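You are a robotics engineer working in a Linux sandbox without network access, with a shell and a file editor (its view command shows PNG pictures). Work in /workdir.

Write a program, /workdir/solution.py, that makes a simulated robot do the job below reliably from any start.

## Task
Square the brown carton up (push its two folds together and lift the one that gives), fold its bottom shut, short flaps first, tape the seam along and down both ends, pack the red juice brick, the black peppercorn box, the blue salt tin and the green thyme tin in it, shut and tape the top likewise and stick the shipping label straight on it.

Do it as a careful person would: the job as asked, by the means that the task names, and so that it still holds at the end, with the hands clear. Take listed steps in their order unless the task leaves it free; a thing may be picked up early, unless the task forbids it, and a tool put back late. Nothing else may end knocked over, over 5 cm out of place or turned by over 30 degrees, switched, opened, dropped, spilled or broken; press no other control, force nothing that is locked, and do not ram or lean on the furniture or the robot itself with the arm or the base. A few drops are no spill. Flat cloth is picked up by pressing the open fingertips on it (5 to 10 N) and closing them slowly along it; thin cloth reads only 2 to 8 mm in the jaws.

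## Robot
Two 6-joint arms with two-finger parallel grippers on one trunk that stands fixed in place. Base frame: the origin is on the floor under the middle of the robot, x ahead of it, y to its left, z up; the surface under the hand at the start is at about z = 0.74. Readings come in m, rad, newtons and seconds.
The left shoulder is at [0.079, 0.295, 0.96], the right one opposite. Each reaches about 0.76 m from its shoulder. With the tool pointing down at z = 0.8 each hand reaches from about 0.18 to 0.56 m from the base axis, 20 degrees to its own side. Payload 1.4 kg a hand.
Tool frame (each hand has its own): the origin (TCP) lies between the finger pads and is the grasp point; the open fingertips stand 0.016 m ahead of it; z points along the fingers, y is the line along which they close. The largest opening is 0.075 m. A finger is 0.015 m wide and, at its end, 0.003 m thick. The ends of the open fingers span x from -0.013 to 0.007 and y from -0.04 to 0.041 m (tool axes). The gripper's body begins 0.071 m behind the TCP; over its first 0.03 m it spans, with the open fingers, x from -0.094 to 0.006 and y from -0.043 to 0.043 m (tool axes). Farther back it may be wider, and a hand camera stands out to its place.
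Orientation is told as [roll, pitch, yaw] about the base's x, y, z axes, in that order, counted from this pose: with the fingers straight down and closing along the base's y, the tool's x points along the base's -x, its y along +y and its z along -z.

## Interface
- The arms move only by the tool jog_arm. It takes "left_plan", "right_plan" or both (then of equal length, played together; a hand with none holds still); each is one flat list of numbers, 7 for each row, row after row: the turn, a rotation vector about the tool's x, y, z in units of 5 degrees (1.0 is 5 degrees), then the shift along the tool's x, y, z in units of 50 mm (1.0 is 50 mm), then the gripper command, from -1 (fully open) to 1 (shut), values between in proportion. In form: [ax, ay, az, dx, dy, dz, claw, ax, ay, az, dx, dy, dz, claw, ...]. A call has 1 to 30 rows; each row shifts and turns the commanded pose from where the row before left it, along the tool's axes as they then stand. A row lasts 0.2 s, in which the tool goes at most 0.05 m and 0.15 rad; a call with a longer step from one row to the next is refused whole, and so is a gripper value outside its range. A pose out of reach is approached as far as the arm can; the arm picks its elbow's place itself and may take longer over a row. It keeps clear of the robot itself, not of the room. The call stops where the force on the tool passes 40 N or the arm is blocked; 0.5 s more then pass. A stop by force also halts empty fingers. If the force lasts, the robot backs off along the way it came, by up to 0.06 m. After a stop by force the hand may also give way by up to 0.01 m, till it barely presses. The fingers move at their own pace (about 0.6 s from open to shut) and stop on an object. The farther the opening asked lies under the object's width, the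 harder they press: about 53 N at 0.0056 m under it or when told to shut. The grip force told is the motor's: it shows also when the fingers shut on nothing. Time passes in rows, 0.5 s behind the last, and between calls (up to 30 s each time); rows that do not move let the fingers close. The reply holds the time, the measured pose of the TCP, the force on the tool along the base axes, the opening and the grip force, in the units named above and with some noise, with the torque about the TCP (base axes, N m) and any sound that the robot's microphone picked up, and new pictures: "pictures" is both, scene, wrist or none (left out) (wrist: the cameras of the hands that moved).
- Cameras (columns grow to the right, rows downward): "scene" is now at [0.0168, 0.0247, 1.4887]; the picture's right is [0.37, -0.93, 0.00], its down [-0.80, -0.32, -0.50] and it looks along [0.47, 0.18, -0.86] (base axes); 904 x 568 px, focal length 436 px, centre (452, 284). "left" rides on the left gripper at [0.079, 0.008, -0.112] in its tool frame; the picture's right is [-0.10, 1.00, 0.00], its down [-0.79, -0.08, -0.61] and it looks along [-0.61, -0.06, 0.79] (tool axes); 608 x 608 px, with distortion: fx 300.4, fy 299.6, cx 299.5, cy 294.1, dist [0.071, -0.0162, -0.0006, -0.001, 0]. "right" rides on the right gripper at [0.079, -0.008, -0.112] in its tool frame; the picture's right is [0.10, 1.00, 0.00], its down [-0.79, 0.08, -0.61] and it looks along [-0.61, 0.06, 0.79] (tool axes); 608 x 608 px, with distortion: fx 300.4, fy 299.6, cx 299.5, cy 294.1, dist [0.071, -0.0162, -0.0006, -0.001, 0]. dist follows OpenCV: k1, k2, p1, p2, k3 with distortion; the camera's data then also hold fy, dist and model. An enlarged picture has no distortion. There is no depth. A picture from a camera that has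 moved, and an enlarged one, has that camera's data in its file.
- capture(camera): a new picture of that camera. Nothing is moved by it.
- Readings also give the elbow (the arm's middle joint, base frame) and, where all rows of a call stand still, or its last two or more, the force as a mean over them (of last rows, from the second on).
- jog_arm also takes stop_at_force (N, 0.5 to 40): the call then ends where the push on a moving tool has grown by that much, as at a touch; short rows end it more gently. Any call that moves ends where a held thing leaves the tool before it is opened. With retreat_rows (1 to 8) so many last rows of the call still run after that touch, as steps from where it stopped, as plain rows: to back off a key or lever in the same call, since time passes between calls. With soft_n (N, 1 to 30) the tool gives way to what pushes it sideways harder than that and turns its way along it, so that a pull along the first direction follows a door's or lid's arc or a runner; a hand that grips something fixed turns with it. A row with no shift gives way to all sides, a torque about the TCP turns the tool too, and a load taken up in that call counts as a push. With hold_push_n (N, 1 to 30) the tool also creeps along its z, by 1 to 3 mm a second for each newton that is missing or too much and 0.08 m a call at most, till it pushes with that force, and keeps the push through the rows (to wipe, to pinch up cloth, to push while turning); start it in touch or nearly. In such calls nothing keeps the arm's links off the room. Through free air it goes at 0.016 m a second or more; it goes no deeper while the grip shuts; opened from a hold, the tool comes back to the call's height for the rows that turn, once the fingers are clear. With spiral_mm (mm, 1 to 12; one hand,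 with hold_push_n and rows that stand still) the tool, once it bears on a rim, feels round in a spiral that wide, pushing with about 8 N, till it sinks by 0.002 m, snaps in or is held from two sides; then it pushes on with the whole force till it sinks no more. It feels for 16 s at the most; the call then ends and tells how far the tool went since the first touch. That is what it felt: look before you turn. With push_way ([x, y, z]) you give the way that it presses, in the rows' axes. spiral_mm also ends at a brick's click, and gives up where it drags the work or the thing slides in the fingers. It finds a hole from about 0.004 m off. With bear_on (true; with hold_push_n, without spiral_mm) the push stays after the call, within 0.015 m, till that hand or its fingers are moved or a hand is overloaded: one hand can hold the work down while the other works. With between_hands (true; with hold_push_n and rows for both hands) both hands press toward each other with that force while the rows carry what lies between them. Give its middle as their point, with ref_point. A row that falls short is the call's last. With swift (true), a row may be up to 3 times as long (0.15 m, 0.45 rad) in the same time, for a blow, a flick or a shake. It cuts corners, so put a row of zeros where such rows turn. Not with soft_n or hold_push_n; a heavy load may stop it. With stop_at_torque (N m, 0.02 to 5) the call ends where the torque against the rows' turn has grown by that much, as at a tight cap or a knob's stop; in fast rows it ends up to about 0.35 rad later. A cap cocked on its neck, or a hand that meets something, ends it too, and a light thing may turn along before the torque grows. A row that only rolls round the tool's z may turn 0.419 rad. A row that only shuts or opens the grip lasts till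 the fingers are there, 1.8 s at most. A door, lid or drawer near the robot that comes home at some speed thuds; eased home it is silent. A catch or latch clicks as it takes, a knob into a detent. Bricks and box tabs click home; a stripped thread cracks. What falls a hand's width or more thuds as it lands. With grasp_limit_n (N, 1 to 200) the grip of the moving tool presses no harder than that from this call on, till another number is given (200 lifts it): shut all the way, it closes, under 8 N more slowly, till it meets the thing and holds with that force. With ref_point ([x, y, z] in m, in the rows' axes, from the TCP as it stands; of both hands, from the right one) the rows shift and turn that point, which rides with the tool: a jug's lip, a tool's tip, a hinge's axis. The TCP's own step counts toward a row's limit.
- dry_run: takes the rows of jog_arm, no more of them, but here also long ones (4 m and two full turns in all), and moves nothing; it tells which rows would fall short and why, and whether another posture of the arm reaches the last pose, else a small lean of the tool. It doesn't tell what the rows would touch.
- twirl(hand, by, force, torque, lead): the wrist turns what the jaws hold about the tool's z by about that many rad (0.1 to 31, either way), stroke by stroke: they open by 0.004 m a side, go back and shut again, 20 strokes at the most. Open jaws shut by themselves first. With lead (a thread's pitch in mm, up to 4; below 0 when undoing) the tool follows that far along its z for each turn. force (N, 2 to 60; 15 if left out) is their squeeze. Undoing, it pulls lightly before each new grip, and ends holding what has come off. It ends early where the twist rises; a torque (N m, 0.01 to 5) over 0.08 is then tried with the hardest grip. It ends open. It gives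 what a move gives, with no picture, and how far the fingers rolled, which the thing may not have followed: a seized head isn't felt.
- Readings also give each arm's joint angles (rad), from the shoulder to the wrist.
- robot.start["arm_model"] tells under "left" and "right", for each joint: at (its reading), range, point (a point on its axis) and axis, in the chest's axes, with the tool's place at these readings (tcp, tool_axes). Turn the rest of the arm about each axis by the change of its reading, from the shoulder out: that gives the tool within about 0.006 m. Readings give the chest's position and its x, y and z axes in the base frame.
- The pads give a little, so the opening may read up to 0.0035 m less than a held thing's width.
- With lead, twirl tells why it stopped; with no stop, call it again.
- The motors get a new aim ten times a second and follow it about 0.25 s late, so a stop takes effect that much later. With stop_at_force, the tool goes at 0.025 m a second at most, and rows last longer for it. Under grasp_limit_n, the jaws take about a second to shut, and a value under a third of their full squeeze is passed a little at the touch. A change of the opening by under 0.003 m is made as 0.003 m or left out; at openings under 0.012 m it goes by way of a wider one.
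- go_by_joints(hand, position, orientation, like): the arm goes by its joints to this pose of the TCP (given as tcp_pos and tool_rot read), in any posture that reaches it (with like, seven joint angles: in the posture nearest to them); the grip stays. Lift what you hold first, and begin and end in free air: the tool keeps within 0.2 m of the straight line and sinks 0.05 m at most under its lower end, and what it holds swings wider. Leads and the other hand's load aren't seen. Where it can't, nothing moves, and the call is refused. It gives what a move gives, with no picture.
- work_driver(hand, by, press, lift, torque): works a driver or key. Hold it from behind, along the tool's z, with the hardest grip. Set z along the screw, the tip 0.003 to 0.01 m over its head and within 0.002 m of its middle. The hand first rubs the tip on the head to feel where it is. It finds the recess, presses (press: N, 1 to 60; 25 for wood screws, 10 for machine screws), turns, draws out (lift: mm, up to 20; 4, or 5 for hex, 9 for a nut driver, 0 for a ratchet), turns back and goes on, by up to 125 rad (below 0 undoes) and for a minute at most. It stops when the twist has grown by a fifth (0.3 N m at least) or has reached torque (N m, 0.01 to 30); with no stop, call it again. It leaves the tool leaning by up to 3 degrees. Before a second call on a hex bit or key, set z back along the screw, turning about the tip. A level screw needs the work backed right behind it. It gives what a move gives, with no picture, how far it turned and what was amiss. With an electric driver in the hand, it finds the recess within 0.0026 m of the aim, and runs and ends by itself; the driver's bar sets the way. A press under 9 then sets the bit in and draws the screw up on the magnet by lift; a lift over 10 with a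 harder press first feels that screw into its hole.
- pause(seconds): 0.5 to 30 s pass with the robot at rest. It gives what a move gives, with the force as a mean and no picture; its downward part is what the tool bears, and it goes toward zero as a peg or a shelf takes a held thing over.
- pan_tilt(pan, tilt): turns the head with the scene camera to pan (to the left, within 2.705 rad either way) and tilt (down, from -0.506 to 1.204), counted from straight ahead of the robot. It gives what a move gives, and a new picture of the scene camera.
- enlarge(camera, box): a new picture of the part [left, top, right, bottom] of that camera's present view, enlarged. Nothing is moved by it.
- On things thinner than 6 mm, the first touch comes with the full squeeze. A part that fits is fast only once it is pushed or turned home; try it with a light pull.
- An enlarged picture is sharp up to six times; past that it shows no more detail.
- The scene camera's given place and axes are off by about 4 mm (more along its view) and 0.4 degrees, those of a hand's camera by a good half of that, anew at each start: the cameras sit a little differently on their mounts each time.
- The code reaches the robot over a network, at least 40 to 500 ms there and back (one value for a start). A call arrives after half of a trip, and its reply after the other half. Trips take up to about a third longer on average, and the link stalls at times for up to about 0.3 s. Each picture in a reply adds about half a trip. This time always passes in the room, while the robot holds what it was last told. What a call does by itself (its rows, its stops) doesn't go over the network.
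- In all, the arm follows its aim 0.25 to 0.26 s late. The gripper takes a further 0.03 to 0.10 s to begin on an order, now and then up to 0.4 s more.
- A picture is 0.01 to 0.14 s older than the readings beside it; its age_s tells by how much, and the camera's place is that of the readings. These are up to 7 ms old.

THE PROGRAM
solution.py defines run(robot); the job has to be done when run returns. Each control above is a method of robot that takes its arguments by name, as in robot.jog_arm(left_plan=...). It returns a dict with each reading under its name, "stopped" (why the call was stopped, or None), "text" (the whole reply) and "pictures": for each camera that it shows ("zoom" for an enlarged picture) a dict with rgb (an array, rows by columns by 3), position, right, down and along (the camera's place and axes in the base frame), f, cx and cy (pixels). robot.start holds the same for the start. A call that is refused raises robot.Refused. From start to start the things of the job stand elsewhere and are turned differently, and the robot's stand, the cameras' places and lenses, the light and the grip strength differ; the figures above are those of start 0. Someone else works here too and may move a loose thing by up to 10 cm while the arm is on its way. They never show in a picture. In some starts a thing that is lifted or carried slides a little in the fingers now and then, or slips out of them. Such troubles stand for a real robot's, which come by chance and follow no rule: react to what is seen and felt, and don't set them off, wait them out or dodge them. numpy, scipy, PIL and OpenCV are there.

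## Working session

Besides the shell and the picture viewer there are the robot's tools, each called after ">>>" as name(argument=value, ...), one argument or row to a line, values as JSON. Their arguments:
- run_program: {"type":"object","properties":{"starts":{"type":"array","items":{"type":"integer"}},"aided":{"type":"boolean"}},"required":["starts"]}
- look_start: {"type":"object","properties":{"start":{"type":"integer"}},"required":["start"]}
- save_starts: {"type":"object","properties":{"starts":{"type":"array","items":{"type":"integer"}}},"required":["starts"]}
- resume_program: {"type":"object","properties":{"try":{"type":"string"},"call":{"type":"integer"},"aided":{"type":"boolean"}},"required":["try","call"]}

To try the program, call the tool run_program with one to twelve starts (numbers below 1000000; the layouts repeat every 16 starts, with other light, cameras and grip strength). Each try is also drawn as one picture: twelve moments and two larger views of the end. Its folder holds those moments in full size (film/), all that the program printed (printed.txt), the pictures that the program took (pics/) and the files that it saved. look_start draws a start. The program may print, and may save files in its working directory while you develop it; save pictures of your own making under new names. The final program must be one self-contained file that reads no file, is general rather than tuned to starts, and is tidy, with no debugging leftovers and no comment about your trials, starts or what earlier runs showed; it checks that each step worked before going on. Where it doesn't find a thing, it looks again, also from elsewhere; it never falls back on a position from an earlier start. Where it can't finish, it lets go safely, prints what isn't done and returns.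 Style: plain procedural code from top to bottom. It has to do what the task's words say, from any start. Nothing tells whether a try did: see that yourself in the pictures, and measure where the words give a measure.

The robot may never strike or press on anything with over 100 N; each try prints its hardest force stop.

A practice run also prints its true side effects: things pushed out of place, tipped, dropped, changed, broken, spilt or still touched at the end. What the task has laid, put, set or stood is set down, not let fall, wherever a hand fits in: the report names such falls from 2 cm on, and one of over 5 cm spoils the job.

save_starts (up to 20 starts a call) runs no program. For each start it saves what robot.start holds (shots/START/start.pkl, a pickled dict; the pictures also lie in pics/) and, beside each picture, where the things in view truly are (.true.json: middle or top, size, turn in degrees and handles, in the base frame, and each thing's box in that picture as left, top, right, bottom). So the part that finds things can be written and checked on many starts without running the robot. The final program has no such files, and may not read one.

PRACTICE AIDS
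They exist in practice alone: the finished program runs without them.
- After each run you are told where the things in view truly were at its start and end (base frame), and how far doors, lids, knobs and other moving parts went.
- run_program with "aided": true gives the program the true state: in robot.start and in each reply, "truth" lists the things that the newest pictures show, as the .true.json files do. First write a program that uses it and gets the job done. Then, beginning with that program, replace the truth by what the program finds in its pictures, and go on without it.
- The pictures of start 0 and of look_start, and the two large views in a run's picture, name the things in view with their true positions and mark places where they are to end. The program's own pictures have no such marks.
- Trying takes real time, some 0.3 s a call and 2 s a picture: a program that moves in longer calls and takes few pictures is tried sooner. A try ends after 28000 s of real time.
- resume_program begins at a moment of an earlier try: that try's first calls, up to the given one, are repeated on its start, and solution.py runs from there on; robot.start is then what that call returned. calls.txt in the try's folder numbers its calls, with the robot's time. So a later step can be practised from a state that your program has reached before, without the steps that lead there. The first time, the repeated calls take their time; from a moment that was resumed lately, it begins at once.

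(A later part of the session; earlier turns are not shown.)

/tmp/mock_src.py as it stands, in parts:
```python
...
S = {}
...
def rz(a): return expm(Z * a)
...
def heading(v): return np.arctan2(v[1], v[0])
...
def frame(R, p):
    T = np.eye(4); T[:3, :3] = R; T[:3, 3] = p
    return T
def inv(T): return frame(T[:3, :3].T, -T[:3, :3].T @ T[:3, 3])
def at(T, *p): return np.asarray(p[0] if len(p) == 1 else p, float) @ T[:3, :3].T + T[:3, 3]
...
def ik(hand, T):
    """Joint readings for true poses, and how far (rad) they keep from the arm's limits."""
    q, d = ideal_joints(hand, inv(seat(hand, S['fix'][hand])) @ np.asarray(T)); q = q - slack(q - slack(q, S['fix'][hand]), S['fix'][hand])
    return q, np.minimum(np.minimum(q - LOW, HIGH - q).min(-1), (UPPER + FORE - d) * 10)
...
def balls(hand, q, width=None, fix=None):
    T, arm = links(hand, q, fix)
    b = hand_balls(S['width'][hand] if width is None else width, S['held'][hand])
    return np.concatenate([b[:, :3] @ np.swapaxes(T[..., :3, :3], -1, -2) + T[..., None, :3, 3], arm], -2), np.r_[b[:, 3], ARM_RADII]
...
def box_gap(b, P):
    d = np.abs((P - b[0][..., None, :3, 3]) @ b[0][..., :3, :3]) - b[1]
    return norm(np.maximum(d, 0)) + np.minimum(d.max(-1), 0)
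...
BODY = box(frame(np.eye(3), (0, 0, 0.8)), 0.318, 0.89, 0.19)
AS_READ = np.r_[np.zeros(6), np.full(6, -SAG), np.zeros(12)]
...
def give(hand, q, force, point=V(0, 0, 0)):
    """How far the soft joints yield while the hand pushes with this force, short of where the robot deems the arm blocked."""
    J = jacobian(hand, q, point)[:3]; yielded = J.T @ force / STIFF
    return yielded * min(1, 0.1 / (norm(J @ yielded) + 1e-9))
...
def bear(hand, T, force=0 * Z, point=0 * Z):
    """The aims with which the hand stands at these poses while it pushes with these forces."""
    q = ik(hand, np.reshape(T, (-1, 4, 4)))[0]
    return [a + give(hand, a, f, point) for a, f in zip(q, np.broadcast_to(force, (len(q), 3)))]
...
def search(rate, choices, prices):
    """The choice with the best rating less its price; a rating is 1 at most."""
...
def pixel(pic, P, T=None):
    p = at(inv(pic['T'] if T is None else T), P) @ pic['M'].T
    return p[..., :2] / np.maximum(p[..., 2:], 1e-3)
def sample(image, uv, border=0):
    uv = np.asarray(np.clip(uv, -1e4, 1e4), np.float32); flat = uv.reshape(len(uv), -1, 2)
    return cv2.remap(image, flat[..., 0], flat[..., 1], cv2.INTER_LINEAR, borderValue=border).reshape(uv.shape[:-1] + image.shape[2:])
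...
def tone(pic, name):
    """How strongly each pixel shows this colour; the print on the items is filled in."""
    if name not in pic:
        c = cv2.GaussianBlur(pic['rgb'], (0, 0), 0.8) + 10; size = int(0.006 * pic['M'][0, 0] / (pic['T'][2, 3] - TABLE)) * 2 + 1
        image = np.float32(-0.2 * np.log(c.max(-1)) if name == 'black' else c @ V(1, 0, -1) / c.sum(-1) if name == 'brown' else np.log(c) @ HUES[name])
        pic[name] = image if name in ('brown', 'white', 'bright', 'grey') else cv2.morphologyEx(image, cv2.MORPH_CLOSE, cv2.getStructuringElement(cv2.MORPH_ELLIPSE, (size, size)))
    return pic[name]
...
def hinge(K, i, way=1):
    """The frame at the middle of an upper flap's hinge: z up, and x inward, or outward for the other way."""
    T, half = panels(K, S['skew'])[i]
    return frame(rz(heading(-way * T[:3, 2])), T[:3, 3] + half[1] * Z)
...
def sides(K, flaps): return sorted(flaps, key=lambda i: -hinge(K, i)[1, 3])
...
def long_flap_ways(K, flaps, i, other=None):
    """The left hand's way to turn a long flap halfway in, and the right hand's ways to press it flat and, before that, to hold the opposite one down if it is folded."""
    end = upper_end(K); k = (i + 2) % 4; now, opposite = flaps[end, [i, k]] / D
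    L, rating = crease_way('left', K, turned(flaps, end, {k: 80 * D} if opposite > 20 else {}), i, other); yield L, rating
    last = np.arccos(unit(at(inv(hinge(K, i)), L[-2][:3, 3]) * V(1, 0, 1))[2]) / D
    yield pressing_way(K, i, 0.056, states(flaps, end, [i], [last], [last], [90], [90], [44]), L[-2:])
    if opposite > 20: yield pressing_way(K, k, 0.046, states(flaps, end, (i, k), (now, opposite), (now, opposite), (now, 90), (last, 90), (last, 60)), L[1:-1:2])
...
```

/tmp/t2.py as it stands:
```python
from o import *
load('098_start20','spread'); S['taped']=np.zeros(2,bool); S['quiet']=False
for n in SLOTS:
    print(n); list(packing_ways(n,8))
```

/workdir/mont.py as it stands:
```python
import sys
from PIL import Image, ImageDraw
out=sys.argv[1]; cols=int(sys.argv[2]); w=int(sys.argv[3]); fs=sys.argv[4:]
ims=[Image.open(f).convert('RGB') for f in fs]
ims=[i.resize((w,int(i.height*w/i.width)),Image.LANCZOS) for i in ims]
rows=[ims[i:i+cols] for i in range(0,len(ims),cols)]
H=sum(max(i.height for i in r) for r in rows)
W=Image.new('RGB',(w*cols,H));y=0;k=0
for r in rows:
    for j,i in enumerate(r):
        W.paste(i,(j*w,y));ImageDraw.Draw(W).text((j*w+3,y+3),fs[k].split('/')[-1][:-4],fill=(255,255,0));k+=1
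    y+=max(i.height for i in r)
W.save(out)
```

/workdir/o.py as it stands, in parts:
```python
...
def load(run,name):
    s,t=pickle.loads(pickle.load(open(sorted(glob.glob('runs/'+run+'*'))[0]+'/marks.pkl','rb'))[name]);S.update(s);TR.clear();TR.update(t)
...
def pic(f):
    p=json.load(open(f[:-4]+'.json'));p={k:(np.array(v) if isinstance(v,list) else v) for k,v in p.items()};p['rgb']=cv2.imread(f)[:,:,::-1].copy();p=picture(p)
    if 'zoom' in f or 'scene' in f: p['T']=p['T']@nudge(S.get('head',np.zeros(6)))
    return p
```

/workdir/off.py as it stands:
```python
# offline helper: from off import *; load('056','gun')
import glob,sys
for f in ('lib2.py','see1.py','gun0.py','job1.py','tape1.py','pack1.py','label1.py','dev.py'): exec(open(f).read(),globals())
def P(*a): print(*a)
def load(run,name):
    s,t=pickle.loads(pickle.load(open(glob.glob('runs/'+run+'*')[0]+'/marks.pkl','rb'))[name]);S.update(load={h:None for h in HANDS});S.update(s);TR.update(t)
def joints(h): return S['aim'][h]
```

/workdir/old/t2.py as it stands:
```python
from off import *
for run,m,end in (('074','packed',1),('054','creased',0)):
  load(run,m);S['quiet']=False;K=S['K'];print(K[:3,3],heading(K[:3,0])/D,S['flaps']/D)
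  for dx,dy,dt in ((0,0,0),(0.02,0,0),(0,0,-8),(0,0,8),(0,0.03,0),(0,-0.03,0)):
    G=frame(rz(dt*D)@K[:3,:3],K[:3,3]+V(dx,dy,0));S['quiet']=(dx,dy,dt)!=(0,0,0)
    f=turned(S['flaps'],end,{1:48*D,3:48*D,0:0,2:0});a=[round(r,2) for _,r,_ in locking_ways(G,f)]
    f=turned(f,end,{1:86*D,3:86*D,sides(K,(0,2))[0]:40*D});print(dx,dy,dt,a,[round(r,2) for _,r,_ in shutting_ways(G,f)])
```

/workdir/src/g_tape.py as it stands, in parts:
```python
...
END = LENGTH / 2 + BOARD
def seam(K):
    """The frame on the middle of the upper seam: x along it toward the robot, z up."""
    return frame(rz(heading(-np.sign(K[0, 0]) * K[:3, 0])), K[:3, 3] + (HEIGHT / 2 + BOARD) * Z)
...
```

```bash
cd /workdir; ls runs/102_start51 | grep -v fit_; cat runs/102_start51/printed.txt | tail -5; for d in runs/10[12]_start*; do echo "$d: $(awk '/^  at (red|black|blue|green|gun)/{n=$2} /^BEGIN/{s=$2$3} /TROUBLE.*left the tool|TROUBLE.*not in the hand|TROUBLE.*bottom/{printf "%s/%s:%s ", s, n, ($0 ~ /left the tool/ ? "slip" : ($0 ~ /bottom/ ? "bottom" : "notin"))}' $d/log.txt)"; done | grep -v ": $"; awk '/BEGIN packing/{f=1} f' runs/102_start51/log.txt | grep -v -E "chose|^ +l \[|   T |shares|==|^left_|^sync" | awk '/#663/{f=1} f' | cut -c1-130 | sed -n 1,40p
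```

```text
calls.txt
film
film.png
log.txt
marks.pkl
pics
printed.txt
solution.py
Stopped, as the black peppercorn box does not get to the bottom. Not done: packing, folding the top, taping the top, sticking the label on, putting the gun back.
runs/101_start33: packing460/black:notin packing460/black:bottom packing460/black:bottom 
runs/101_start35: foldingthe/gun:notin 
runs/101_start39: squaringthe/gun:notin packing525/red:notin 
runs/101_start42: packing456/blue:slip tapingthe/gun:slip 
runs/102_start48: packing491/blue:bottom packing491/blue:bottom packing491/blue:bottom packing491/blue:bottom packing491/blue:bottom packing491/blue:bottom packing491/blue:bottom packing491/blue:bottom packing491/blue:bottom 
runs/102_start49: tapingthe/gun:notin tapingthe/gun:notin tapingthe/gun:notin 
runs/102_start51: packing481/black:slip packing481/black:bottom packing481/black:bottom packing481/black:slip packing481/black:bottom packing481/black:bottom packing481/black:bottom 
runs/102_start55: squaringthe/gun:notin turningthe/gun:notin turningthe/gun:notin turningthe/gun:notin turningthe/gun:notin 
runs/102_start59: foldingthe/green:notin foldingthe/green:notin foldingthe/green:notin foldingthe/green:notin foldingthe/green:notin 
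runs/102_start60: foldingthe/blue:notin foldingthe/blue:notin foldingthe/blue:notin packing584/blue:slip 
runs/102_start61: tapingthe/gun:slip packing465/black:notin 
runs/102_start62: packing472/black:notin packing472/black:slip 
#663 t=1126.1 l p=[0.38   0.232  0.7917] F=[-0.3  0.5 -1.1] o=0.0661
#664 t=1127.6 l p=[0.383  0.2309 0.7581] F=[-0.4  0.1 -2.8] o=0.0661
#665 t=1128.5 l p=[0.3776 0.2316 0.7518] F=[-0.2  0.2 -2.2] o=0.0661
#666 t=1129.4 l p=[0.3776 0.2316 0.7515] F=[-0.   0.3 -1.4] o=0.0661
#667 t=1131.8 l p=[0.3782 0.2318 0.7512] F=[-0.1  0.3 -1.2] o=0.0434
#668 t=1133.6 l p=[0.375  0.2319 0.8252] F=[0.5 0.1 3.2] o=0.0434
#669 t=1136.8 l p=[ 0.3789 -0.0206  0.9592] F=[ 0.4  0.  -1.4] o=0.0434
#670 t=1138.3 l p=[ 0.4117 -0.0392  0.9051] F=[ 0.6 -0.1 -1.6] o=0.0434
#671 t=1139.1 l p=[ 0.4203 -0.0404  0.9025] F=[ 0.3  0.1 -2.1] o=0.0434
#672 t=1141.0 l p=[ 0.3826 -0.0527  0.8213] F=[-0.1 -0.7 -1.3] o=0.0434
#673 t=1141.9 l p=[ 0.3853 -0.0521  0.82  ] F=[-0.2 -1.  -2.4] o=0.0434
#674 t=1142.8 l p=[ 0.3847 -0.0509  0.8135] F=[-0.5 -0.2 -1.3] o=0.0434
#675 t=1144.4 l p=[ 0.3856 -0.0577  0.7986] F=[-0.6 -2.5 -7. ] o=0.0434
#676 t=1145.7 l p=[ 0.3856 -0.0599  0.795 ] F=[ -0.6  -3.4 -12.3] o=0.0440
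TROUBLE the black peppercorn box does not get to the bottom
#677 t=1148.7 l p=[ 0.3873 -0.0206  0.9498] F=[-0.5  0.6  1.8] o=0.0439
TROUBLE the black peppercorn box does not get to the bottom
#679 t=1150.7 r p=[ 0.3113 -0.381   1.1563] F=[0. 0. 0.] o=0.0746
#680 t=1154.5 l p=[0.3816 0.2276 0.8414] F=[ 0.   0.  -4.6] o=0.0439
#681 t=1155.9 l p=[0.3823 0.2294 0.7748] F=[-0.1  0.  -3.9] o=0.0439
#682 t=1157.1 l p=[0.3792 0.2323 0.7572] F=[-0.2  0.2 -4.1] o=0.0439
#683 t=1158.0 l p=[0.3789 0.2325 0.7567] F=[-0.1  0.  -4. ] o=0.0438
#684 t=1158.9 l p=[0.3798 0.2328 0.7567] F=[ 0.  -0.1 -2.3] o=0.0438
#685 t=1159.9 l p=[0.3791 0.2327 0.7565] F=[ 0.  -0.2 -2. ] o=0.0678
#686 t=1161.6 l p=[0.3758 0.2324 0.8262] F=[0.5 0.1 3.7] o=0.0678
#687 t=1164.6 l p=[0.2305 0.3247 1.2262] F=[-1.1 -1.4  0.3] o=0.0678
TROUBLE the black peppercorn box does not get to the bottom
#691 t=1167.8 l p=[0.2306 0.3243 1.2264] F=[ 0.  -0.6 -0.1] o=0.0748
#692 t=1168.6 r p=[ 0.3113 -0.381   1.1563] F=[0. 0. 0.] o=0.0746
#693 t=1169.5 l p=[0.2292 0.3257 1.2269] F=[-0.2 -1.3  0.2] o=0.0748
FAILED packing the black peppercorn box does not get to the bottom
```

```bash
cd /workdir; f=$(ls runs/102_start51/pics/*zoom.png | tail -1); g=$(ls runs/101_start33/pics/*zoom.png | tail -1); h=$(ls runs/102_start48/pics/*zoom.png | tail -1); python mont.py /tmp/m.png 3 520 $f $g $h; grep -h "   item" runs/10[12]_start*/log.txt | python -c "
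import sys,re,numpy as np
for l in sys.stdin:
    m=re.search(r\"'name': '(\w+).*'centre': \[(.*?)\].*'yaw': ([-\d.]+), 'tilt': (\d+).*\} \[(.*)\]\",l)
    if m:
        c=np.array(eval(m[2]));t=np.array(m[5].split(),float);print(m[1][:3],np.round((c-t)*1e3).astype(int),m[4],end=' | ')
"
```

```text
red [ 3 -2 -2] 0 | bla [-2  2 -9] 0 | blu [-3  1 -4] 5 | gre [-4  3 -5] 7 | red [-1  1 -6] 0 | bla [ 4  0 -4] 0 | blu [-1 -1  1] 6 | gre [-1  0 -5] 8 | red [ 0  0 -8] 0 | bla [  0  -3 -10] 0 | blu [-3  1 -3] 6 | gre [-11  -1  -7] 7 | red [ 2  3 -3] 0 | bla [ 5  1 -6] 0 | blu [ 3  0 -3] 0 | gre [ 4 -1 -5] 0 | red [ 2  0 -6] 0 | bla [ -1  -3 -10] 0 | blu [-4  0 -5] 6 | gre [-2  0 -7] 8 | red [-3  0 -4] 0 | bla [ 1  0 -5] 0 | blu [-3  0 -4] 8 | gre [ 1 -2 -7] 0 | red [ 1  2 -4] 0 | bla [-1  2 -4] 0 | blu [ 3 -2 -2] 0 | gre [-2  4 -4] 7 | red [ 0 -2 -3] 0 | bla [-2 -2 -8] 0 | blu [-6 -1 -6] 7 | red [ 2  0 -4] 0 | bla [-2 -1 -7] 0 | blu [-1 -1 -3] 8 | gre [-4  2 -5] 7 | red [ 2  1 -4] 0 | bla [  4  -3 -11] 0 | blu [-1 -1 -6] 8 | gre [ 4 -4 -9] 0 | red [ 50 -20  -5] 0 | bla [ 2  0 -7] 0 | red [ 6 -7 -7] 0 | red [-3  2 -2] 0 | bla [ 5 -2 -5] 0 | blu [-6  2 -4] 6 | gre [ 0 -2 -6] 8 | red [-2  2 -6] 0 | bla [-3  0 -9] 0 | blu [-5  3 -7] 7 | gre [-11   1  -7] 6 | red [ 0  1 -6] 0 | bla [ 5 -1 -5] 0 | blu [ 4 -2 -2] 0 | gre [-1  1 -6] 8 | red [-1  3 -8] 0 | bla [-2  0 -8] 0 | blu [-1  2 -4] 9 | gre [ 0 -1 -4] 7 | red [-6 -1 -7] 0 | bla [-2 -1 -6] 0 | blu [-4 -1 -4] 6 | gre [-6  2 -5] 7 | red [ 2  0 -3] 0 | bla [-3  2 -5] 0 | blu [-5  3 -2] 6 | gre [-2  0 -6] 6 | red [ 1 -2 -7] 0 | bla [  1  -6 -13] 0 | blu [ 5 -4 -3] 7 | gre [-5 -2 -7] 7 | red [-3 -2 -5] 0 | bla [ -1  -3 -12] 0 | blu [-7  0 -6] 6 | gre [-6 -3 -5] 6 | 
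```

View /tmp/m.png

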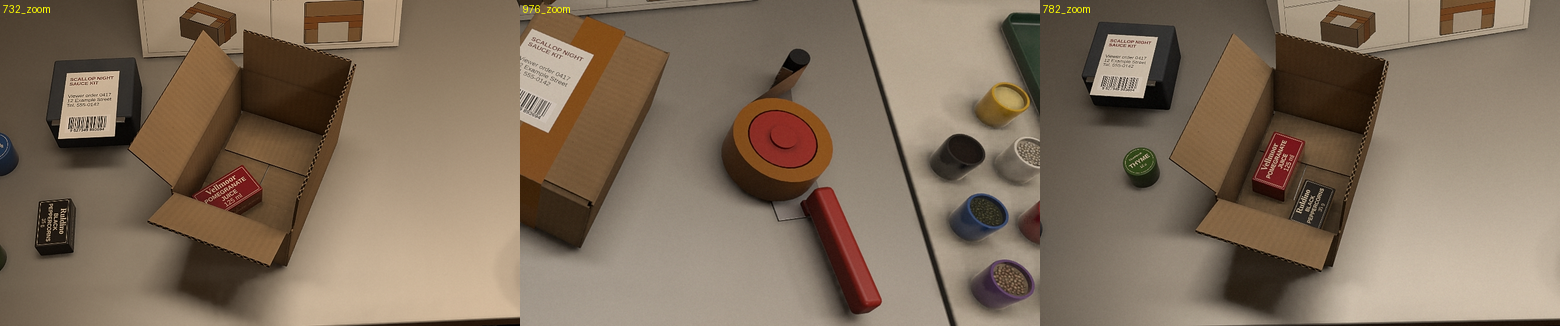

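```bash
cd /workdir; cat o.py; cat runs/102_start54/pics/844_zoom.json | head -c 600; echo; grep -n "MARK" runs/102_start54/log.txt | tr '\n' ' '; cat t2.py | head -20
```

```text
# offline helper: from o import *; load('082_start10','surveyed'); p=pic(file)
import json,glob,time,sys,pickle,re
for f in sorted(glob.glob('src/*.py')): exec(compile(open(f).read(),f,'exec'),globals())
def P(*a): print(*a)
def load(run,name):
    s,t=pickle.loads(pickle.load(open(sorted(glob.glob('runs/'+run+'*'))[0]+'/marks.pkl','rb'))[name]);S.update(s);TR.clear();TR.update(t)
def joints(h): return S['aim'][h]
def pic(f):
    p=json.load(open(f[:-4]+'.json'));p={k:(np.array(v) if isinstance(v,list) else v) for k,v in p.items()};p['rgb']=cv2.imread(f)[:,:,::-1].copy();p=picture(p)
    if 'zoom' in f or 'scene' in f: p['T']=p['T']@nudge(S.get('head',np.zeros(6)))
    return p
{"position": [0.024, 0.0068, 1.4917], "right": [0.096, -0.9954, 0.0], "down": [-0.8376, -0.0808, -0.5403], "along": [0.5378, 0.0519, -0.8415], "f": 1039.7, "cx": 354.8, "cy": 237.7, "age_s": 0.109}
59:MARK s1 89 111:MARK s2 107 296:MARK s3 204 354:MARK s4 232 426:MARK creased0 266 506:MARK locked0 305 558:MARK s5 335 725:MARK s6 411 780:MARK tipped 434 809:MARK s7 448 904:MARK spread 495 1057:MARK filled 587 1103:MARK s8 610 1175:MARK creased1 644 1255:MARK locked1 683 1307:MARK s9 713 import re,glob,sys
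for f in sorted(glob.glob('runs/10[12]_start*/log.txt')):
    L=[l for l in open(f) if l.startswith('  roller') or 'gun lifted' in l]
    rows=[];cur=None
    for l in L:
        if 'gun lifted' in l: 
            cur=[];rows.append(cur);continue
        m=re.match(r'  roller \[([^]]*)\] \[([^]]*)\] (\d+) \[([^]]*)\] \[([^]]*)\] L \[[^]]*\] \[(.*)\]',l)
        p=[float(a) for a in m[1].split()];F=[float(a) for a in m[4].split()];h=m[6]
        face='F' if F[0]>5.5 else 'T' if F[2]<-5.5 else 'N' if F[0]<-5.5 else 'C' if F[0]==-4 else '_'
        cur.append((face,'S' if 'snap' in h else 'r' if 'rip' in h else '.'))
    for cur in rows:
        if not cur: continue
        s='';last=None
        for face,c in cur:
            if face!=last: s+=' '+face*(face!='_')
            last=face;s+=c if face!='_' or c!='.' else ''
        print(f[5:16],' '.join(s.split()))
```

```bash
cd /workdir; cat >> o.py <<'E'
def zoom_of(d,n):
    calls=[int(l.split()[0]) for l in open(d+'/calls.txt') if 'enlarge' in l];files=sorted(glob.glob(d+'/pics/*_zoom.png'),key=lambda f:int(f.split('/')[-1].split('_')[0]))
    return files[max(k for k,c in enumerate(calls) if c<=n)]
E
cat > t3.py <<'E'
from o import *
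def tape_steps(pic,H):
    line = [(x, 0) for x in np.linspace(-0.09, 0.09, 7)] + [(END, z) for z in (-0.012, -0.022, -0.032)]
    tones = sample(cv2.GaussianBlur(tone(pic, 'brown'),(0,0),2), pixel(pic, at(H, np.array([[(x, y, z) for y in (-0.01, 0.01, -0.045, 0.045)] for x, z in line]))))
    return tones[:, :2].max(1) - tones[:, 2:].mean(1)
for d in sorted(glob.glob('runs/10[12]_start*')):
    load(d[5:],'s1');n=0;armed=False
    for l in open(d+'/log.txt'):
        m=re.match(r'#(\d+)',l)
        if m:n=int(m[1])
        if l.startswith('  roller'): armed=True
        if armed and '== measured' in l:
            armed=False;m=re.search(r'K \[(.*?)\] long axis ([-\d.]+)',l);c=np.array(m[1].split(),float);K=frame(rz(float(m[2])*D),c)
            f=zoom_of(d,n+2);p=pic(f);print(d[5:],f.split('/')[-1][:4],np.round(tape_steps(p,seam(K))*100).astype(int),l.split()[2],l.split('skew')[1].strip()[:60])
E
python t3.py
```

```text
101_start32 508_ [20 20 19 19 17 16 14  2  1  2] 0.86 89.7 [[90, 90, 83, 90], [1, 0, 0, 0]]
101_start32 885_ [  0   0  -5 -16  -4   0   0   0   0   0] 0.93 90.0 [[90, 90, 90, 90], [28, 87, 48, 87]]
101_start32 976_ [  1   1  -3 -12  -7   0   0  -1   0   0] 0.91 90.0 [[90, 90, 90, 90], [23, 87, 47, 87]]
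101_start32 1069 [ -1   0  -6 -17 -12  -1   1   0   0   0] 0.89 90.0 [[90, 90, 90, 90], [26, 87, 48, 87]]
101_start32 1147 [ -1   0  -6 -17 -10   0   0   1   0   1] 0.88 90.0 [[90, 90, 90, 90], [25, 87, 48, 87]]
101_start33 460_ [20 20 19 19 17 16 13 11 11 11] 0.75 89.3 [[90, 90, 85, 90], [7, -1, -1, 0]]
101_start33 903_ [21 20 20 19 18 17 15  8  7  8] 0.81 90.0 [[90, 90, 90, 90], [85, 90, 90, 90]]
101_start35 460_ [0 0 0 0 0 0 0 0 0 0] 0.19 87.3 [[90, 90, 90, 90], [1, 0, 2, 0]]
101_start37 491_ [21 20 20 19 18 16 14 11 10 11] 0.83 89.6 [[87, 90, 86, 90], [5, -1, 0, 0]]
101_start37 869_ [20 20 20 19 19 17 16  9  9  9] 0.81 90.0 [[90, 90, 90, 90], [90, 90, 84, 90]]
101_start38 456_ [20 19 18 17 14 11  8 22 21 20] 0.90 89.9 [[90, 90, 85, 90], [3, 0, 2, 0]]
101_start38 834_ [20 20 19 18 16 15 12 -1  0 -1] 0.79 90.0 [[90, 90, 90, 90], [86, 90, 90, 90]]
101_start39 528_ [21 20 19 19 18 16 14  9  8  8] 0.78 89.5 [[90, 90, 86, 90], [1, -2, 0, 0]]
101_start42 455_ [20 20 20 18 18 16 14 11 10 10] 0.83 89.5 [[90, 90, 85, 90], [1, 0, -1, 1]]
101_start42 823_ [-1 -1 -2 -5 -4  0  0  0  0  0] 0.85 90.0 [[90, 90, 90, 90], [51, 87, 52, 87]]
101_start42 926_ [20 20 20 20 19 18 17 10 10 10] 0.76 90.0 [[90, 90, 90, 90], [86, 90, 90, 90]]
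101_start43 443_ [20 19 19 17 16 13 10 11 11 11] 0.85 89.5 [[90, 90, 85, 90], [2, -1, -1, 0]]
101_start43 839_ [21 20 20 19 18 17 15  8  8  7] 0.76 90.0 [[90, 90, 90, 90], [87, 90, 90, 90]]
101_start44 443_ [20 19 19 17 16 13 10  6  5  5] 0.83 89.5 [[90, 90, 84, 90], [1, -1, 0, 0]]
101_start44 820_ [20 20 19 19 18 16 14  8  7  7] 0.79 90.0 [[90, 90, 90, 90], [86, 90, 90, 90]]
101_start45 471_ [-1 -1  2  4  1 -1 -3  3  3  3] 0.91 89.4 [[46, 87, 41, 87], [1, 1, -1, 0]]
101_start45 566_ [20 20 19 18 17 15 13 15 15 15] 0.89 89.6 [[90, 90, 85, 90], [7, 1, 1, 0]]
101_start46 448_ [20 19 19 17 16 15 13 10 10 10] 0.85 89.2 [[90, 90, 86, 90], [2, -1, -2, 0]]
101_start46 822_ [20 19 18 17 16 14 12 11 10 10] 0.79 90.0 [[90, 90, 90, 90], [87, 90, 84, 90]]
101_start47 450_ [20 19 18 17 16 12  9 14 14 14] 0.89 89.5 [[90, 90, 85, 90], [1, -1, -1, 0]]
101_start47 829_ [20 20 19 18 16 14 11 10 10  9] 0.77 90.0 [[90, 90, 90, 90], [90, 90, 90, 90]]
102_start48 491_ [20 19 19 18 16 14 11  8  7  6] 0.86 89.8 [[85, 90, 85, 90], [2, 0, 2, 0]]
102_start49 466_ [20 19 19 17 16 14 11  1  0  0] 0.80 88.7 [[90, 90, 84, 90], [6, -1, 0, 0]]
102_start49 610_ [18 18 17 16 15 13 11  2  0  0] 0.94 88.6 [[90, 90, 84, 90], [2, 0, -1, 0]]
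102_start51 484_ [20 19 19 18 17 15 13  6  6  7] 0.87 88.0 [[90, 90, 85, 90], [2, 0, 0, 0]]
102_start52 439_ [20 19 19 17 16 14 10 14 13 14] 0.86 87.0 [[90, 90, 85, 90], [1, 1, -1, 0]]
102_start52 887_ [20 20 19 18 17 15 14 10  9  9] 0.74 90.0 [[90, 90, 90, 90], [85, 90, 90, 90]]
102_start53 482_ [21 20 19 19 17 16 13  7  6  6] 0.79 88.1 [[90, 90, 86, 90], [7, -1, 0, 0]]
102_start53 931_ [20 20 19 19 18 16 14  5  4  4] 0.82 90.0 [[90, 90, 90, 90], [90, 90, 90, 90]]
102_start54 448_ [19 19 18 16 14 11  7 21 20 20] 0.89 87.1 [[90, 90, 86, 90], [2, -1, 0, 0]]
102_start54 844_ [19 19 18 16 14 11  8 19 19 19] 0.78 90.0 [[90, 90, 90, 90], [88, 90, 45, 90]]
102_start54 921_ [19 18 17 16 14 11  8 19 19 20] 0.81 90.0 [[90, 90, 90, 90], [83, 90, 48, 90]]
102_start54 999_ [19 19 18 16 14 11  8 19 19 19] 0.83 90.0 [[90, 90, 90, 90], [82, 89, 54, 89]]
102_start54 1076 [19 19 17 16 14 12  8 18 19 19] 0.87 90.0 [[90, 90, 90, 90], [82, 89, 75, 89]]
102_start55 617_ [20 20 19 18 16 14 11  5  6  6] 0.82 89.7 [[90, 90, 84, 90], [2, -1, -1, 0]]
102_start58 530_ [20 19 20 18 17 15 13  8  7  6] 0.77 86.8 [[90, 90, 85, 90], [2, -1, 0, 0]]
102_start58 950_ [20 20 19 18 17 16 14  9  7  7] 0.72 90.0 [[90, 90, 90, 90], [45, 90, 86, 90]]
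102_start58 1032 [20 19 20 19 17 16 14  9  7  8] 0.75 90.0 [[90, 90, 90, 90], [45, 90, 83, 90]]
102_start58 1121 [20 20 20 19 18 16 14  7  7  7] 0.76 90.0 [[90, 90, 90, 90], [48, 90, 83, 90]]
102_start58 1200 [20 19 20 19 17 16 14  7  8  7] 0.76 90.0 [[90, 90, 90, 90], [53, 90, 83, 90]]
102_start59 470_ [20 19 19 18 16 14 11  6  6  6] 0.82 89.4 [[90, 90, 86, 90], [7, -10, 0, 1]]
102_start60 582_ [20 20 19 18 17 16 14 11 10 10] 0.81 87.0 [[90, 90, 84, 90], [0, -1, 0, 0]]
102_start60 981_ [-1 -1 -1 -1 -1 -1 -1  0  0  0] 0.83 90.0 [[90, 90, 90, 90], [47, 88, 53, 88]]
102_start60 1056 [20 20 19 18 17 15 13 10  9  9] 0.72 90.0 [[90, 90, 90, 90], [49, 88, 60, 88]]
102_start60 1133 [20 19 19 18 17 15 13 10 10 10] 0.79 90.0 [[90, 90, 90, 90], [57, 89, 81, 89]]
102_start60 1210 [20 19 19 18 17 16 13 11 10  9] 0.83 90.0 [[90, 90, 90, 90], [75, 89, 82, 89]]
102_start61 454_ [20 19 18 18 16 14 12  6  4  4] 0.83 87.3 [[90, 90, 84, 90], [1, -1, -1, 0]]
102_start61 941_ [20 19 19 18 16 15 12  2  0  0] 0.68 90.0 [[90, 90, 90, 90], [41, 88, 55, 88]]
102_start61 1021 [20 19 19 18 16 14 12  7  6  5] 0.70 90.0 [[90, 90, 90, 90], [41, 88, 60, 88]]
102_start61 1101 [20 19 18 18 17 15 12  6  5  5] 0.77 90.0 [[90, 90, 90, 90], [43, 89, 81, 89]]
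102_start61 1178 [20 19 19 18 16 15 12  5  5  5] 0.75 90.0 [[90, 90, 90, 90], [44, 89, 82, 89]]
102_start62 460_ [20 20 19 19 18 16 15 12 11 11] 0.89 87.1 [[90, 90, 85, 90], [1, -1, -1, 0]]
102_start62 968_ [20 19 18 17 15 14 10 22 21 20] 0.77 90.0 [[90, 90, 90, 90], [88, 90, 90, 90]]
```

```bash
cd /workdir; cat > t4.py <<'E'
from o import *
def tape_steps(pic,H):
    line = [(END, z) for z in (-0.022, -0.032)]
    tones = sample(cv2.GaussianBlur(np.log(pic['rgb']+10),(0,0),2), pixel(pic, at(H, np.array([[(x, y, z) for y in (-0.008, 0.008, -0.042, 0.042)] for x, z in line]))))
    return (tones[:, :2].mean(1) - tones[:, 2:].mean(1)).mean(0)
out=[]
for d in sorted(glob.glob('runs/10[12]_start*')):
    load(d[5:],'s1');n=0;armed=False
    for l in open(d+'/log.txt'):
        m=re.match(r'#(\d+)',l)
        if m:n=int(m[1])
        if l.startswith('  roller'): armed=True
        if armed and '== measured' in l:
            armed=False;m=re.search(r'K \[(.*?)\] long axis ([-\d.]+)',l);c=np.array(m[1].split(),float);K=frame(rz(float(m[2])*D),c)
            f=zoom_of(d,n+2);p=pic(f);out.append('%s/%s %s'%(d[-2:],f.split('/')[-1][:3],np.round(tape_steps(p,seam(K))*100).astype(int)))
print(' | '.join(out))
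E
python t4.py
```

```text
32/508 [ 1 -4  4] | 32/885 [7 7 8] | 32/976 [0 1 1] | 32/106 [1 1 1] | 32/114 [1 1 1] | 33/460 [ 12  -2 -25] | 33/903 [ 11  -1 -13] | 35/460 [1 0 1] | 37/491 [ 11  -4 -26] | 37/869 [  8  -5 -21] | 38/456 [ 11 -11 -70] | 38/834 [6 7 8] | 39/528 [ 11  -2 -16] | 42/455 [ 17   2 -18] | 42/823 [0 0 0] | 42/926 [  9  -6 -26] | 43/443 [ 15   1 -23] | 43/839 [ 12   0 -13] | 44/443 [15  7  4] | 44/820 [16  4 -7] | 45/471 [-14 -16 -19] | 45/566 [ 16  -2 -38] | 46/448 [  7  -5 -23] | 46/822 [ 10  -4 -24] | 47/450 [ 14  -1 -32] | 47/829 [  9  -4 -22] | 48/491 [15  4 -6] | 49/466 [2 2 2] | 49/610 [19 15 20] | 51/484 [14  3 -8] | 52/439 [ 16   0 -28] | 52/887 [ 14   1 -18] | 53/482 [15  4 -3] | 53/931 [14  6  3] | 54/448 [  9 -11 -71] | 54/844 [ 11  -9 -64] | 54/921 [ 11  -9 -68] | 54/999 [ 10 -10 -66] | 54/107 [ 11 -10 -66] | 55/617 [16  6  0] | 58/530 [17  6 -5] | 58/950 [ 12   1 -11] | 58/103 [ 11  -1 -13] | 58/112 [ 11  -2 -13] | 58/120 [ 11  -1 -15] | 59/470 [18  8  2] | 60/582 [ 16   2 -19] | 60/981 [4 5 5] | 60/105 [ 13  -1 -19] | 60/113 [ 13  -1 -20] | 60/121 [ 13   0 -18] | 61/454 [21 13  8] | 61/941 [2 3 3] | 61/102 [11  1 -7] | 61/110 [13  3 -2] | 61/117 [13  3 -3] | 62/460 [ 10  -3 -23] | 62/968 [  2 -19 -79]
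```

```bash
cd /workdir; python - <<'E'
import cv2,numpy as np
ims=[]
for f in ['101_start32/pics/508','102_start49/pics/466','102_start49/pics/610','102_start53/pics/931']:
    im=cv2.imread('runs/'+f+'_zoom.png');h,w=im.shape[:2];ims.append(cv2.resize(im[int(h*.2):int(h*.95),int(w*.28):int(w*.72)],(380,400)))
cv2.imwrite('/tmp/m.png',np.hstack(ims))
E
```

```text
(no output)
```

View /tmp/m.png

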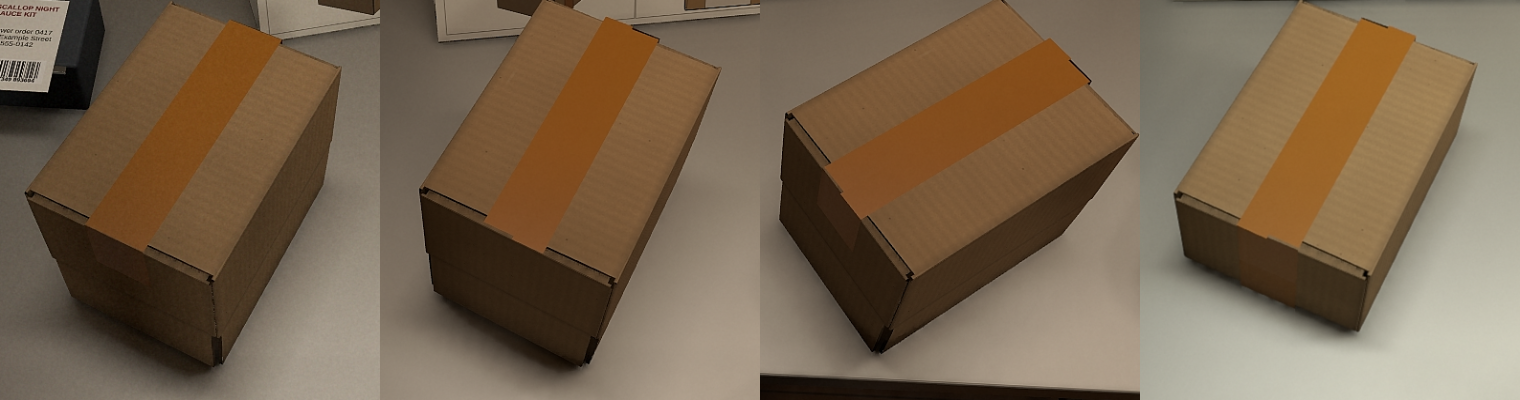

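```bash
cd /workdir; python t2.py | sed 's/_start/_/' | awk '{print $1,$2,$3,$(NF-1),$NF}' | cut -c1-60 | paste - - | column -t | cut -c1-150
```

```text
bash: column: command not found
```

```bash
cd /workdir; python t2.py | sed 's/_start/_/' | awk '{s=$1; for(i=2;i<=NF;i++) if($i !~ /^T/) s=s" "$i; print s}' | paste - - - | cut -c1-170
```

```text
101_32 Fr.r..r. Nrrr. C.S	101_32 F..... N...r C.S	101_32 F...... N...r C.S
101_32 F...... N...r C.S	101_32 F...... N...r C.S	101_33 Fr.r..r. Nrrr. C.S
101_33 Frr...r. NrrrS	101_35 F....... N.... C....	101_37 Fr...r.r r Nrrr. C.S
101_37 Fr..r..r. NrrS	101_38 Fr..r..r Nrrr C.S	101_38 Fr..r..r. N... C.S
101_39 Fr..r..r r Nrrr C.S	101_42 Fr.r..r. Nr.r. C.S	101_42 FS
101_42 Fr..r..r. Nrrr CS	101_43 Frr...r Nrrr. C.S	101_43 Fr.r..r. Nrrr CS
101_44 Fr.r..r. Nrrr. C.S	101_44 Fr.r..r. NrrrS	101_45 F........
101_45 Fr..r.r. r Nrrr. C.S	101_46 Fr..r..r Nrrr. C.S	101_46 Fr..r..r Nrr.. C.S
101_47 Fr..r..r Nrrr. C.S	101_47 Fr..r..r. Nrrr C.S	102_48 F.r..r.. r Nrrr C.S
102_49 Frr....r.	102_49 Fr.r..r Nrr.. CS	102_51 Fr...r.r. Nrrr. C.S
102_52 Fr..r..r. Nrrr. C.S	102_52 Fr.r.r. NrrrS	102_53 Fr.r..r. Nrrr. C.S
102_53 Fr.r..r. NrrrS	102_54 Fr..r..r Nrrr. C.S	102_54 Fr..r..r. NrrS
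102_54 Fr..r...r NrrS	102_54 Fr.r...r. r NrrS	102_54 Fr..r..r Nrr. C.S
102_55 Frr...r. Nrrr. C.S	102_58 Frr...r. Nrrr. C.S	102_58 Fr.r..r Nrrr CS
102_58 Fr.r..r. Nrrr CS	102_58 Fr.r..r. Nrrr CS	102_58 Fr.r..r. NrrrS
102_59 Fr..r..r Nrrr. C.S	102_60 Fr..r..r. Nrrr. C.S	102_60 FS
102_60 Fr.r..r NrrrS	102_60 Fr..r.r. Nrrr CS	102_60 Fr.r..r. NrrrS
102_61 Frr...r. Nrrr. CS	102_61 Fr.r..r N... CS	102_61 Fr.r..r. N.r. CS
102_61 Fr.r..r. Nr.S	102_61 Fr.r..r Nr.S	102_62 Fr...r..r r Nrrr. C.S
102_62 Fr..r..r NrrS		
```

```bash
cd /workdir; grep -n -m1 -B7 -A14 "robot's body" runs/102_start52/log.txt | grep -v "^[0-9]*-   T\|^[0-9]*-   ft" | cut -c1-250
```

```text
1279-       l [0.09  0.067 0.104] [ 1.8  1.  -7.2] r [ 0.    -0.039  0.057] [ 0.1  0.7 -8.4]
1280-#701 t=1263.4 l p=[ 0.331  -0.0644  0.8944] F=[-1.9  0.3 -6.2] o=0.0026
1282-       l [0.091 0.054 0.1  ] [ 1.9  0.4 -6.2] r [ 0.    -0.039  0.057] [ 0.1  0.7 -8.3]
1283-#702 t=1265.0 l p=[ 0.3347 -0.0532  0.8873] F=[-0.8 -0.1 -5.8] o=0.0026
1285-       l [0.091 0.042 0.093] [ 0.7  0.4 -5.8] r [ 0.001 -0.039  0.056] [ 0.1  0.7 -8.3]
1286:#703 t=1266.2 l p=[ 0.3356 -0.0511  0.8851] F=[  7.2 -27.7 -10. ] o=0.0026 left hand out of reach, approached as far as the arm can: row 2 (row 2: the arm would meet the robot's body; short by 0.003 m and 0.052 rad)
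1287-!! None
1289-#704 t=1267.2 l p=[ 0.3356 -0.0511  0.8851] F=[  7.2 -27.7 -10. ] o=0.0026 left hand out of reach, approached as far as the arm can: row 1 (row 1: the arm would meet the robot's body; short by 0.004 m and 0.07 rad)
1290-!! None
1292-#705 t=1268.2 l p=[ 0.3357 -0.051   0.885 ] F=[  7.1 -27.6  -9.9] o=0.0026 left hand out of reach, approached as far as the arm can: row 1 (row 1: the arm would meet the robot's body; short by 0.003 m and 0.07 rad)
1293-!! None
1296-       l [0.091 0.04  0.09 ] [-16.4  23.3  -9.9] r [ 0.001 -0.039  0.056] [ 0.1  0.6 -8.3]
1297-#706 t=1269.3 l p=[ 0.3357 -0.051   0.885 ] F=[ 23.1 -67.6 -26.2] o=0.0026 left hand out of reach, approached as far as the arm can: row 1 (row 1: the arm would meet the robot's body; short by 0.003 m and 0.052 rad)
1298-!! None
1300-#707 t=1270.5 l p=[ 0.3357 -0.0511  0.885 ] F=[ 22.7 -66.8 -25.6] o=0.0026
```

```bash
cd /workdir; cat > t5.py <<'E'
from o import *
S['quiet']=False
for run in ('102_start52','101_start37','101_start43','101_start44','101_start47','102_start53','102_start62'):
    load(run,'locked1');K=S['K'];i=sides(K,(0,2))[1]
    (L,r),*_=long_flap_ways(K,S['flaps'],i)
    out=[]
    for T in L[1:-1]:
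        point = at(inv(T), at(hinge(K, i), 0.05, 0, 0)); force = min(7, 0.16 / np.abs(give('left', ik('left', T)[0], Z, point)).max())
        q=np.array([ik('left',T)[0],bear('left',T,-force*Z,point)[0]]);B,rad=balls('left',q,0.003,AS_READ);g=box_gap(BODY,B)-rad
        out.append('%.0fN %d>%d(%d)'%(force,g[0].min()*1e3,g[1].min()*1e3,g[1].argmin()))
    print(run,np.round(K[:2,3],3),round(heading(K[:3,0])/D),*out)
E
python t5.py | grep -v "chose right"
```

```text
  chose left [-50, 0.088, 90, 2] 0.012 {}
102_start52 [ 0.435 -0.046] 159 7N 19>0(28) 7N 19>-7(28) 6N 15>-19(28) 6N 12>-12(28) 5N 14>-6(28) 5N 14>-3(28)
  chose left [-50, 0.088, 90, 1] 0.0112 {'carton': ((0.011), 6)}
101_start37 [ 0.447 -0.046] -19 7N 29>1(28) 7N 31>-2(28) 6N 32>1(28) 6N 33>8(28) 5N 37>16(28) 5N 40>23(28)
  chose left [-50, 0.088, 90, 1] 0.0112 {'carton': ((0.011), 6)}
101_start43 [ 0.441 -0.041] 159 7N 21>-1(28) 7N 24>-7(28) 6N 23>-10(28) 6N 23>-3(28) 5N 24>4(28) 5N 25>10(28)
  chose left [-50, 0.088, 90, 1] 0.0112 {'carton': ((0.011), 6)}
101_start44 [ 0.451 -0.028] 154 7N 32>4(28) 7N 37>2(28) 6N 39>6(28) 6N 42>14(28) 6N 45>23(28) 6N 48>30(28)
  chose left [-50, 0.088, 90, 1] 0.0112 {'carton': ((0.011), 6)}
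101_start47 [ 0.436 -0.042] 160 7N 18>-2(28) 7N 20>-8(28) 6N 18>-15(28) 6N 16>-9(28) 5N 17>-3(28) 5N 17>1(28)
  chose left [-50, 0.088, 90, 1] 0.0111 {'carton': ((0.011), 6)}
102_start53 [ 0.436 -0.031] -34 7N 28>0(28) 6N 34>2(28) 6N 39>8(28) 6N 46>18(28) 6N 53>30(28) 7N 58>40(28)
  chose left [-50, 0.088, 90, 1] 0.0112 {'carton': ((0.011), 6)}
102_start62 [ 0.432 -0.036] 154 7N 20>-1(28) 7N 22>-8(28) 6N 23>-8(28) 6N 26>0(28) 6N 31>8(28) 6N 34>16(28)
```

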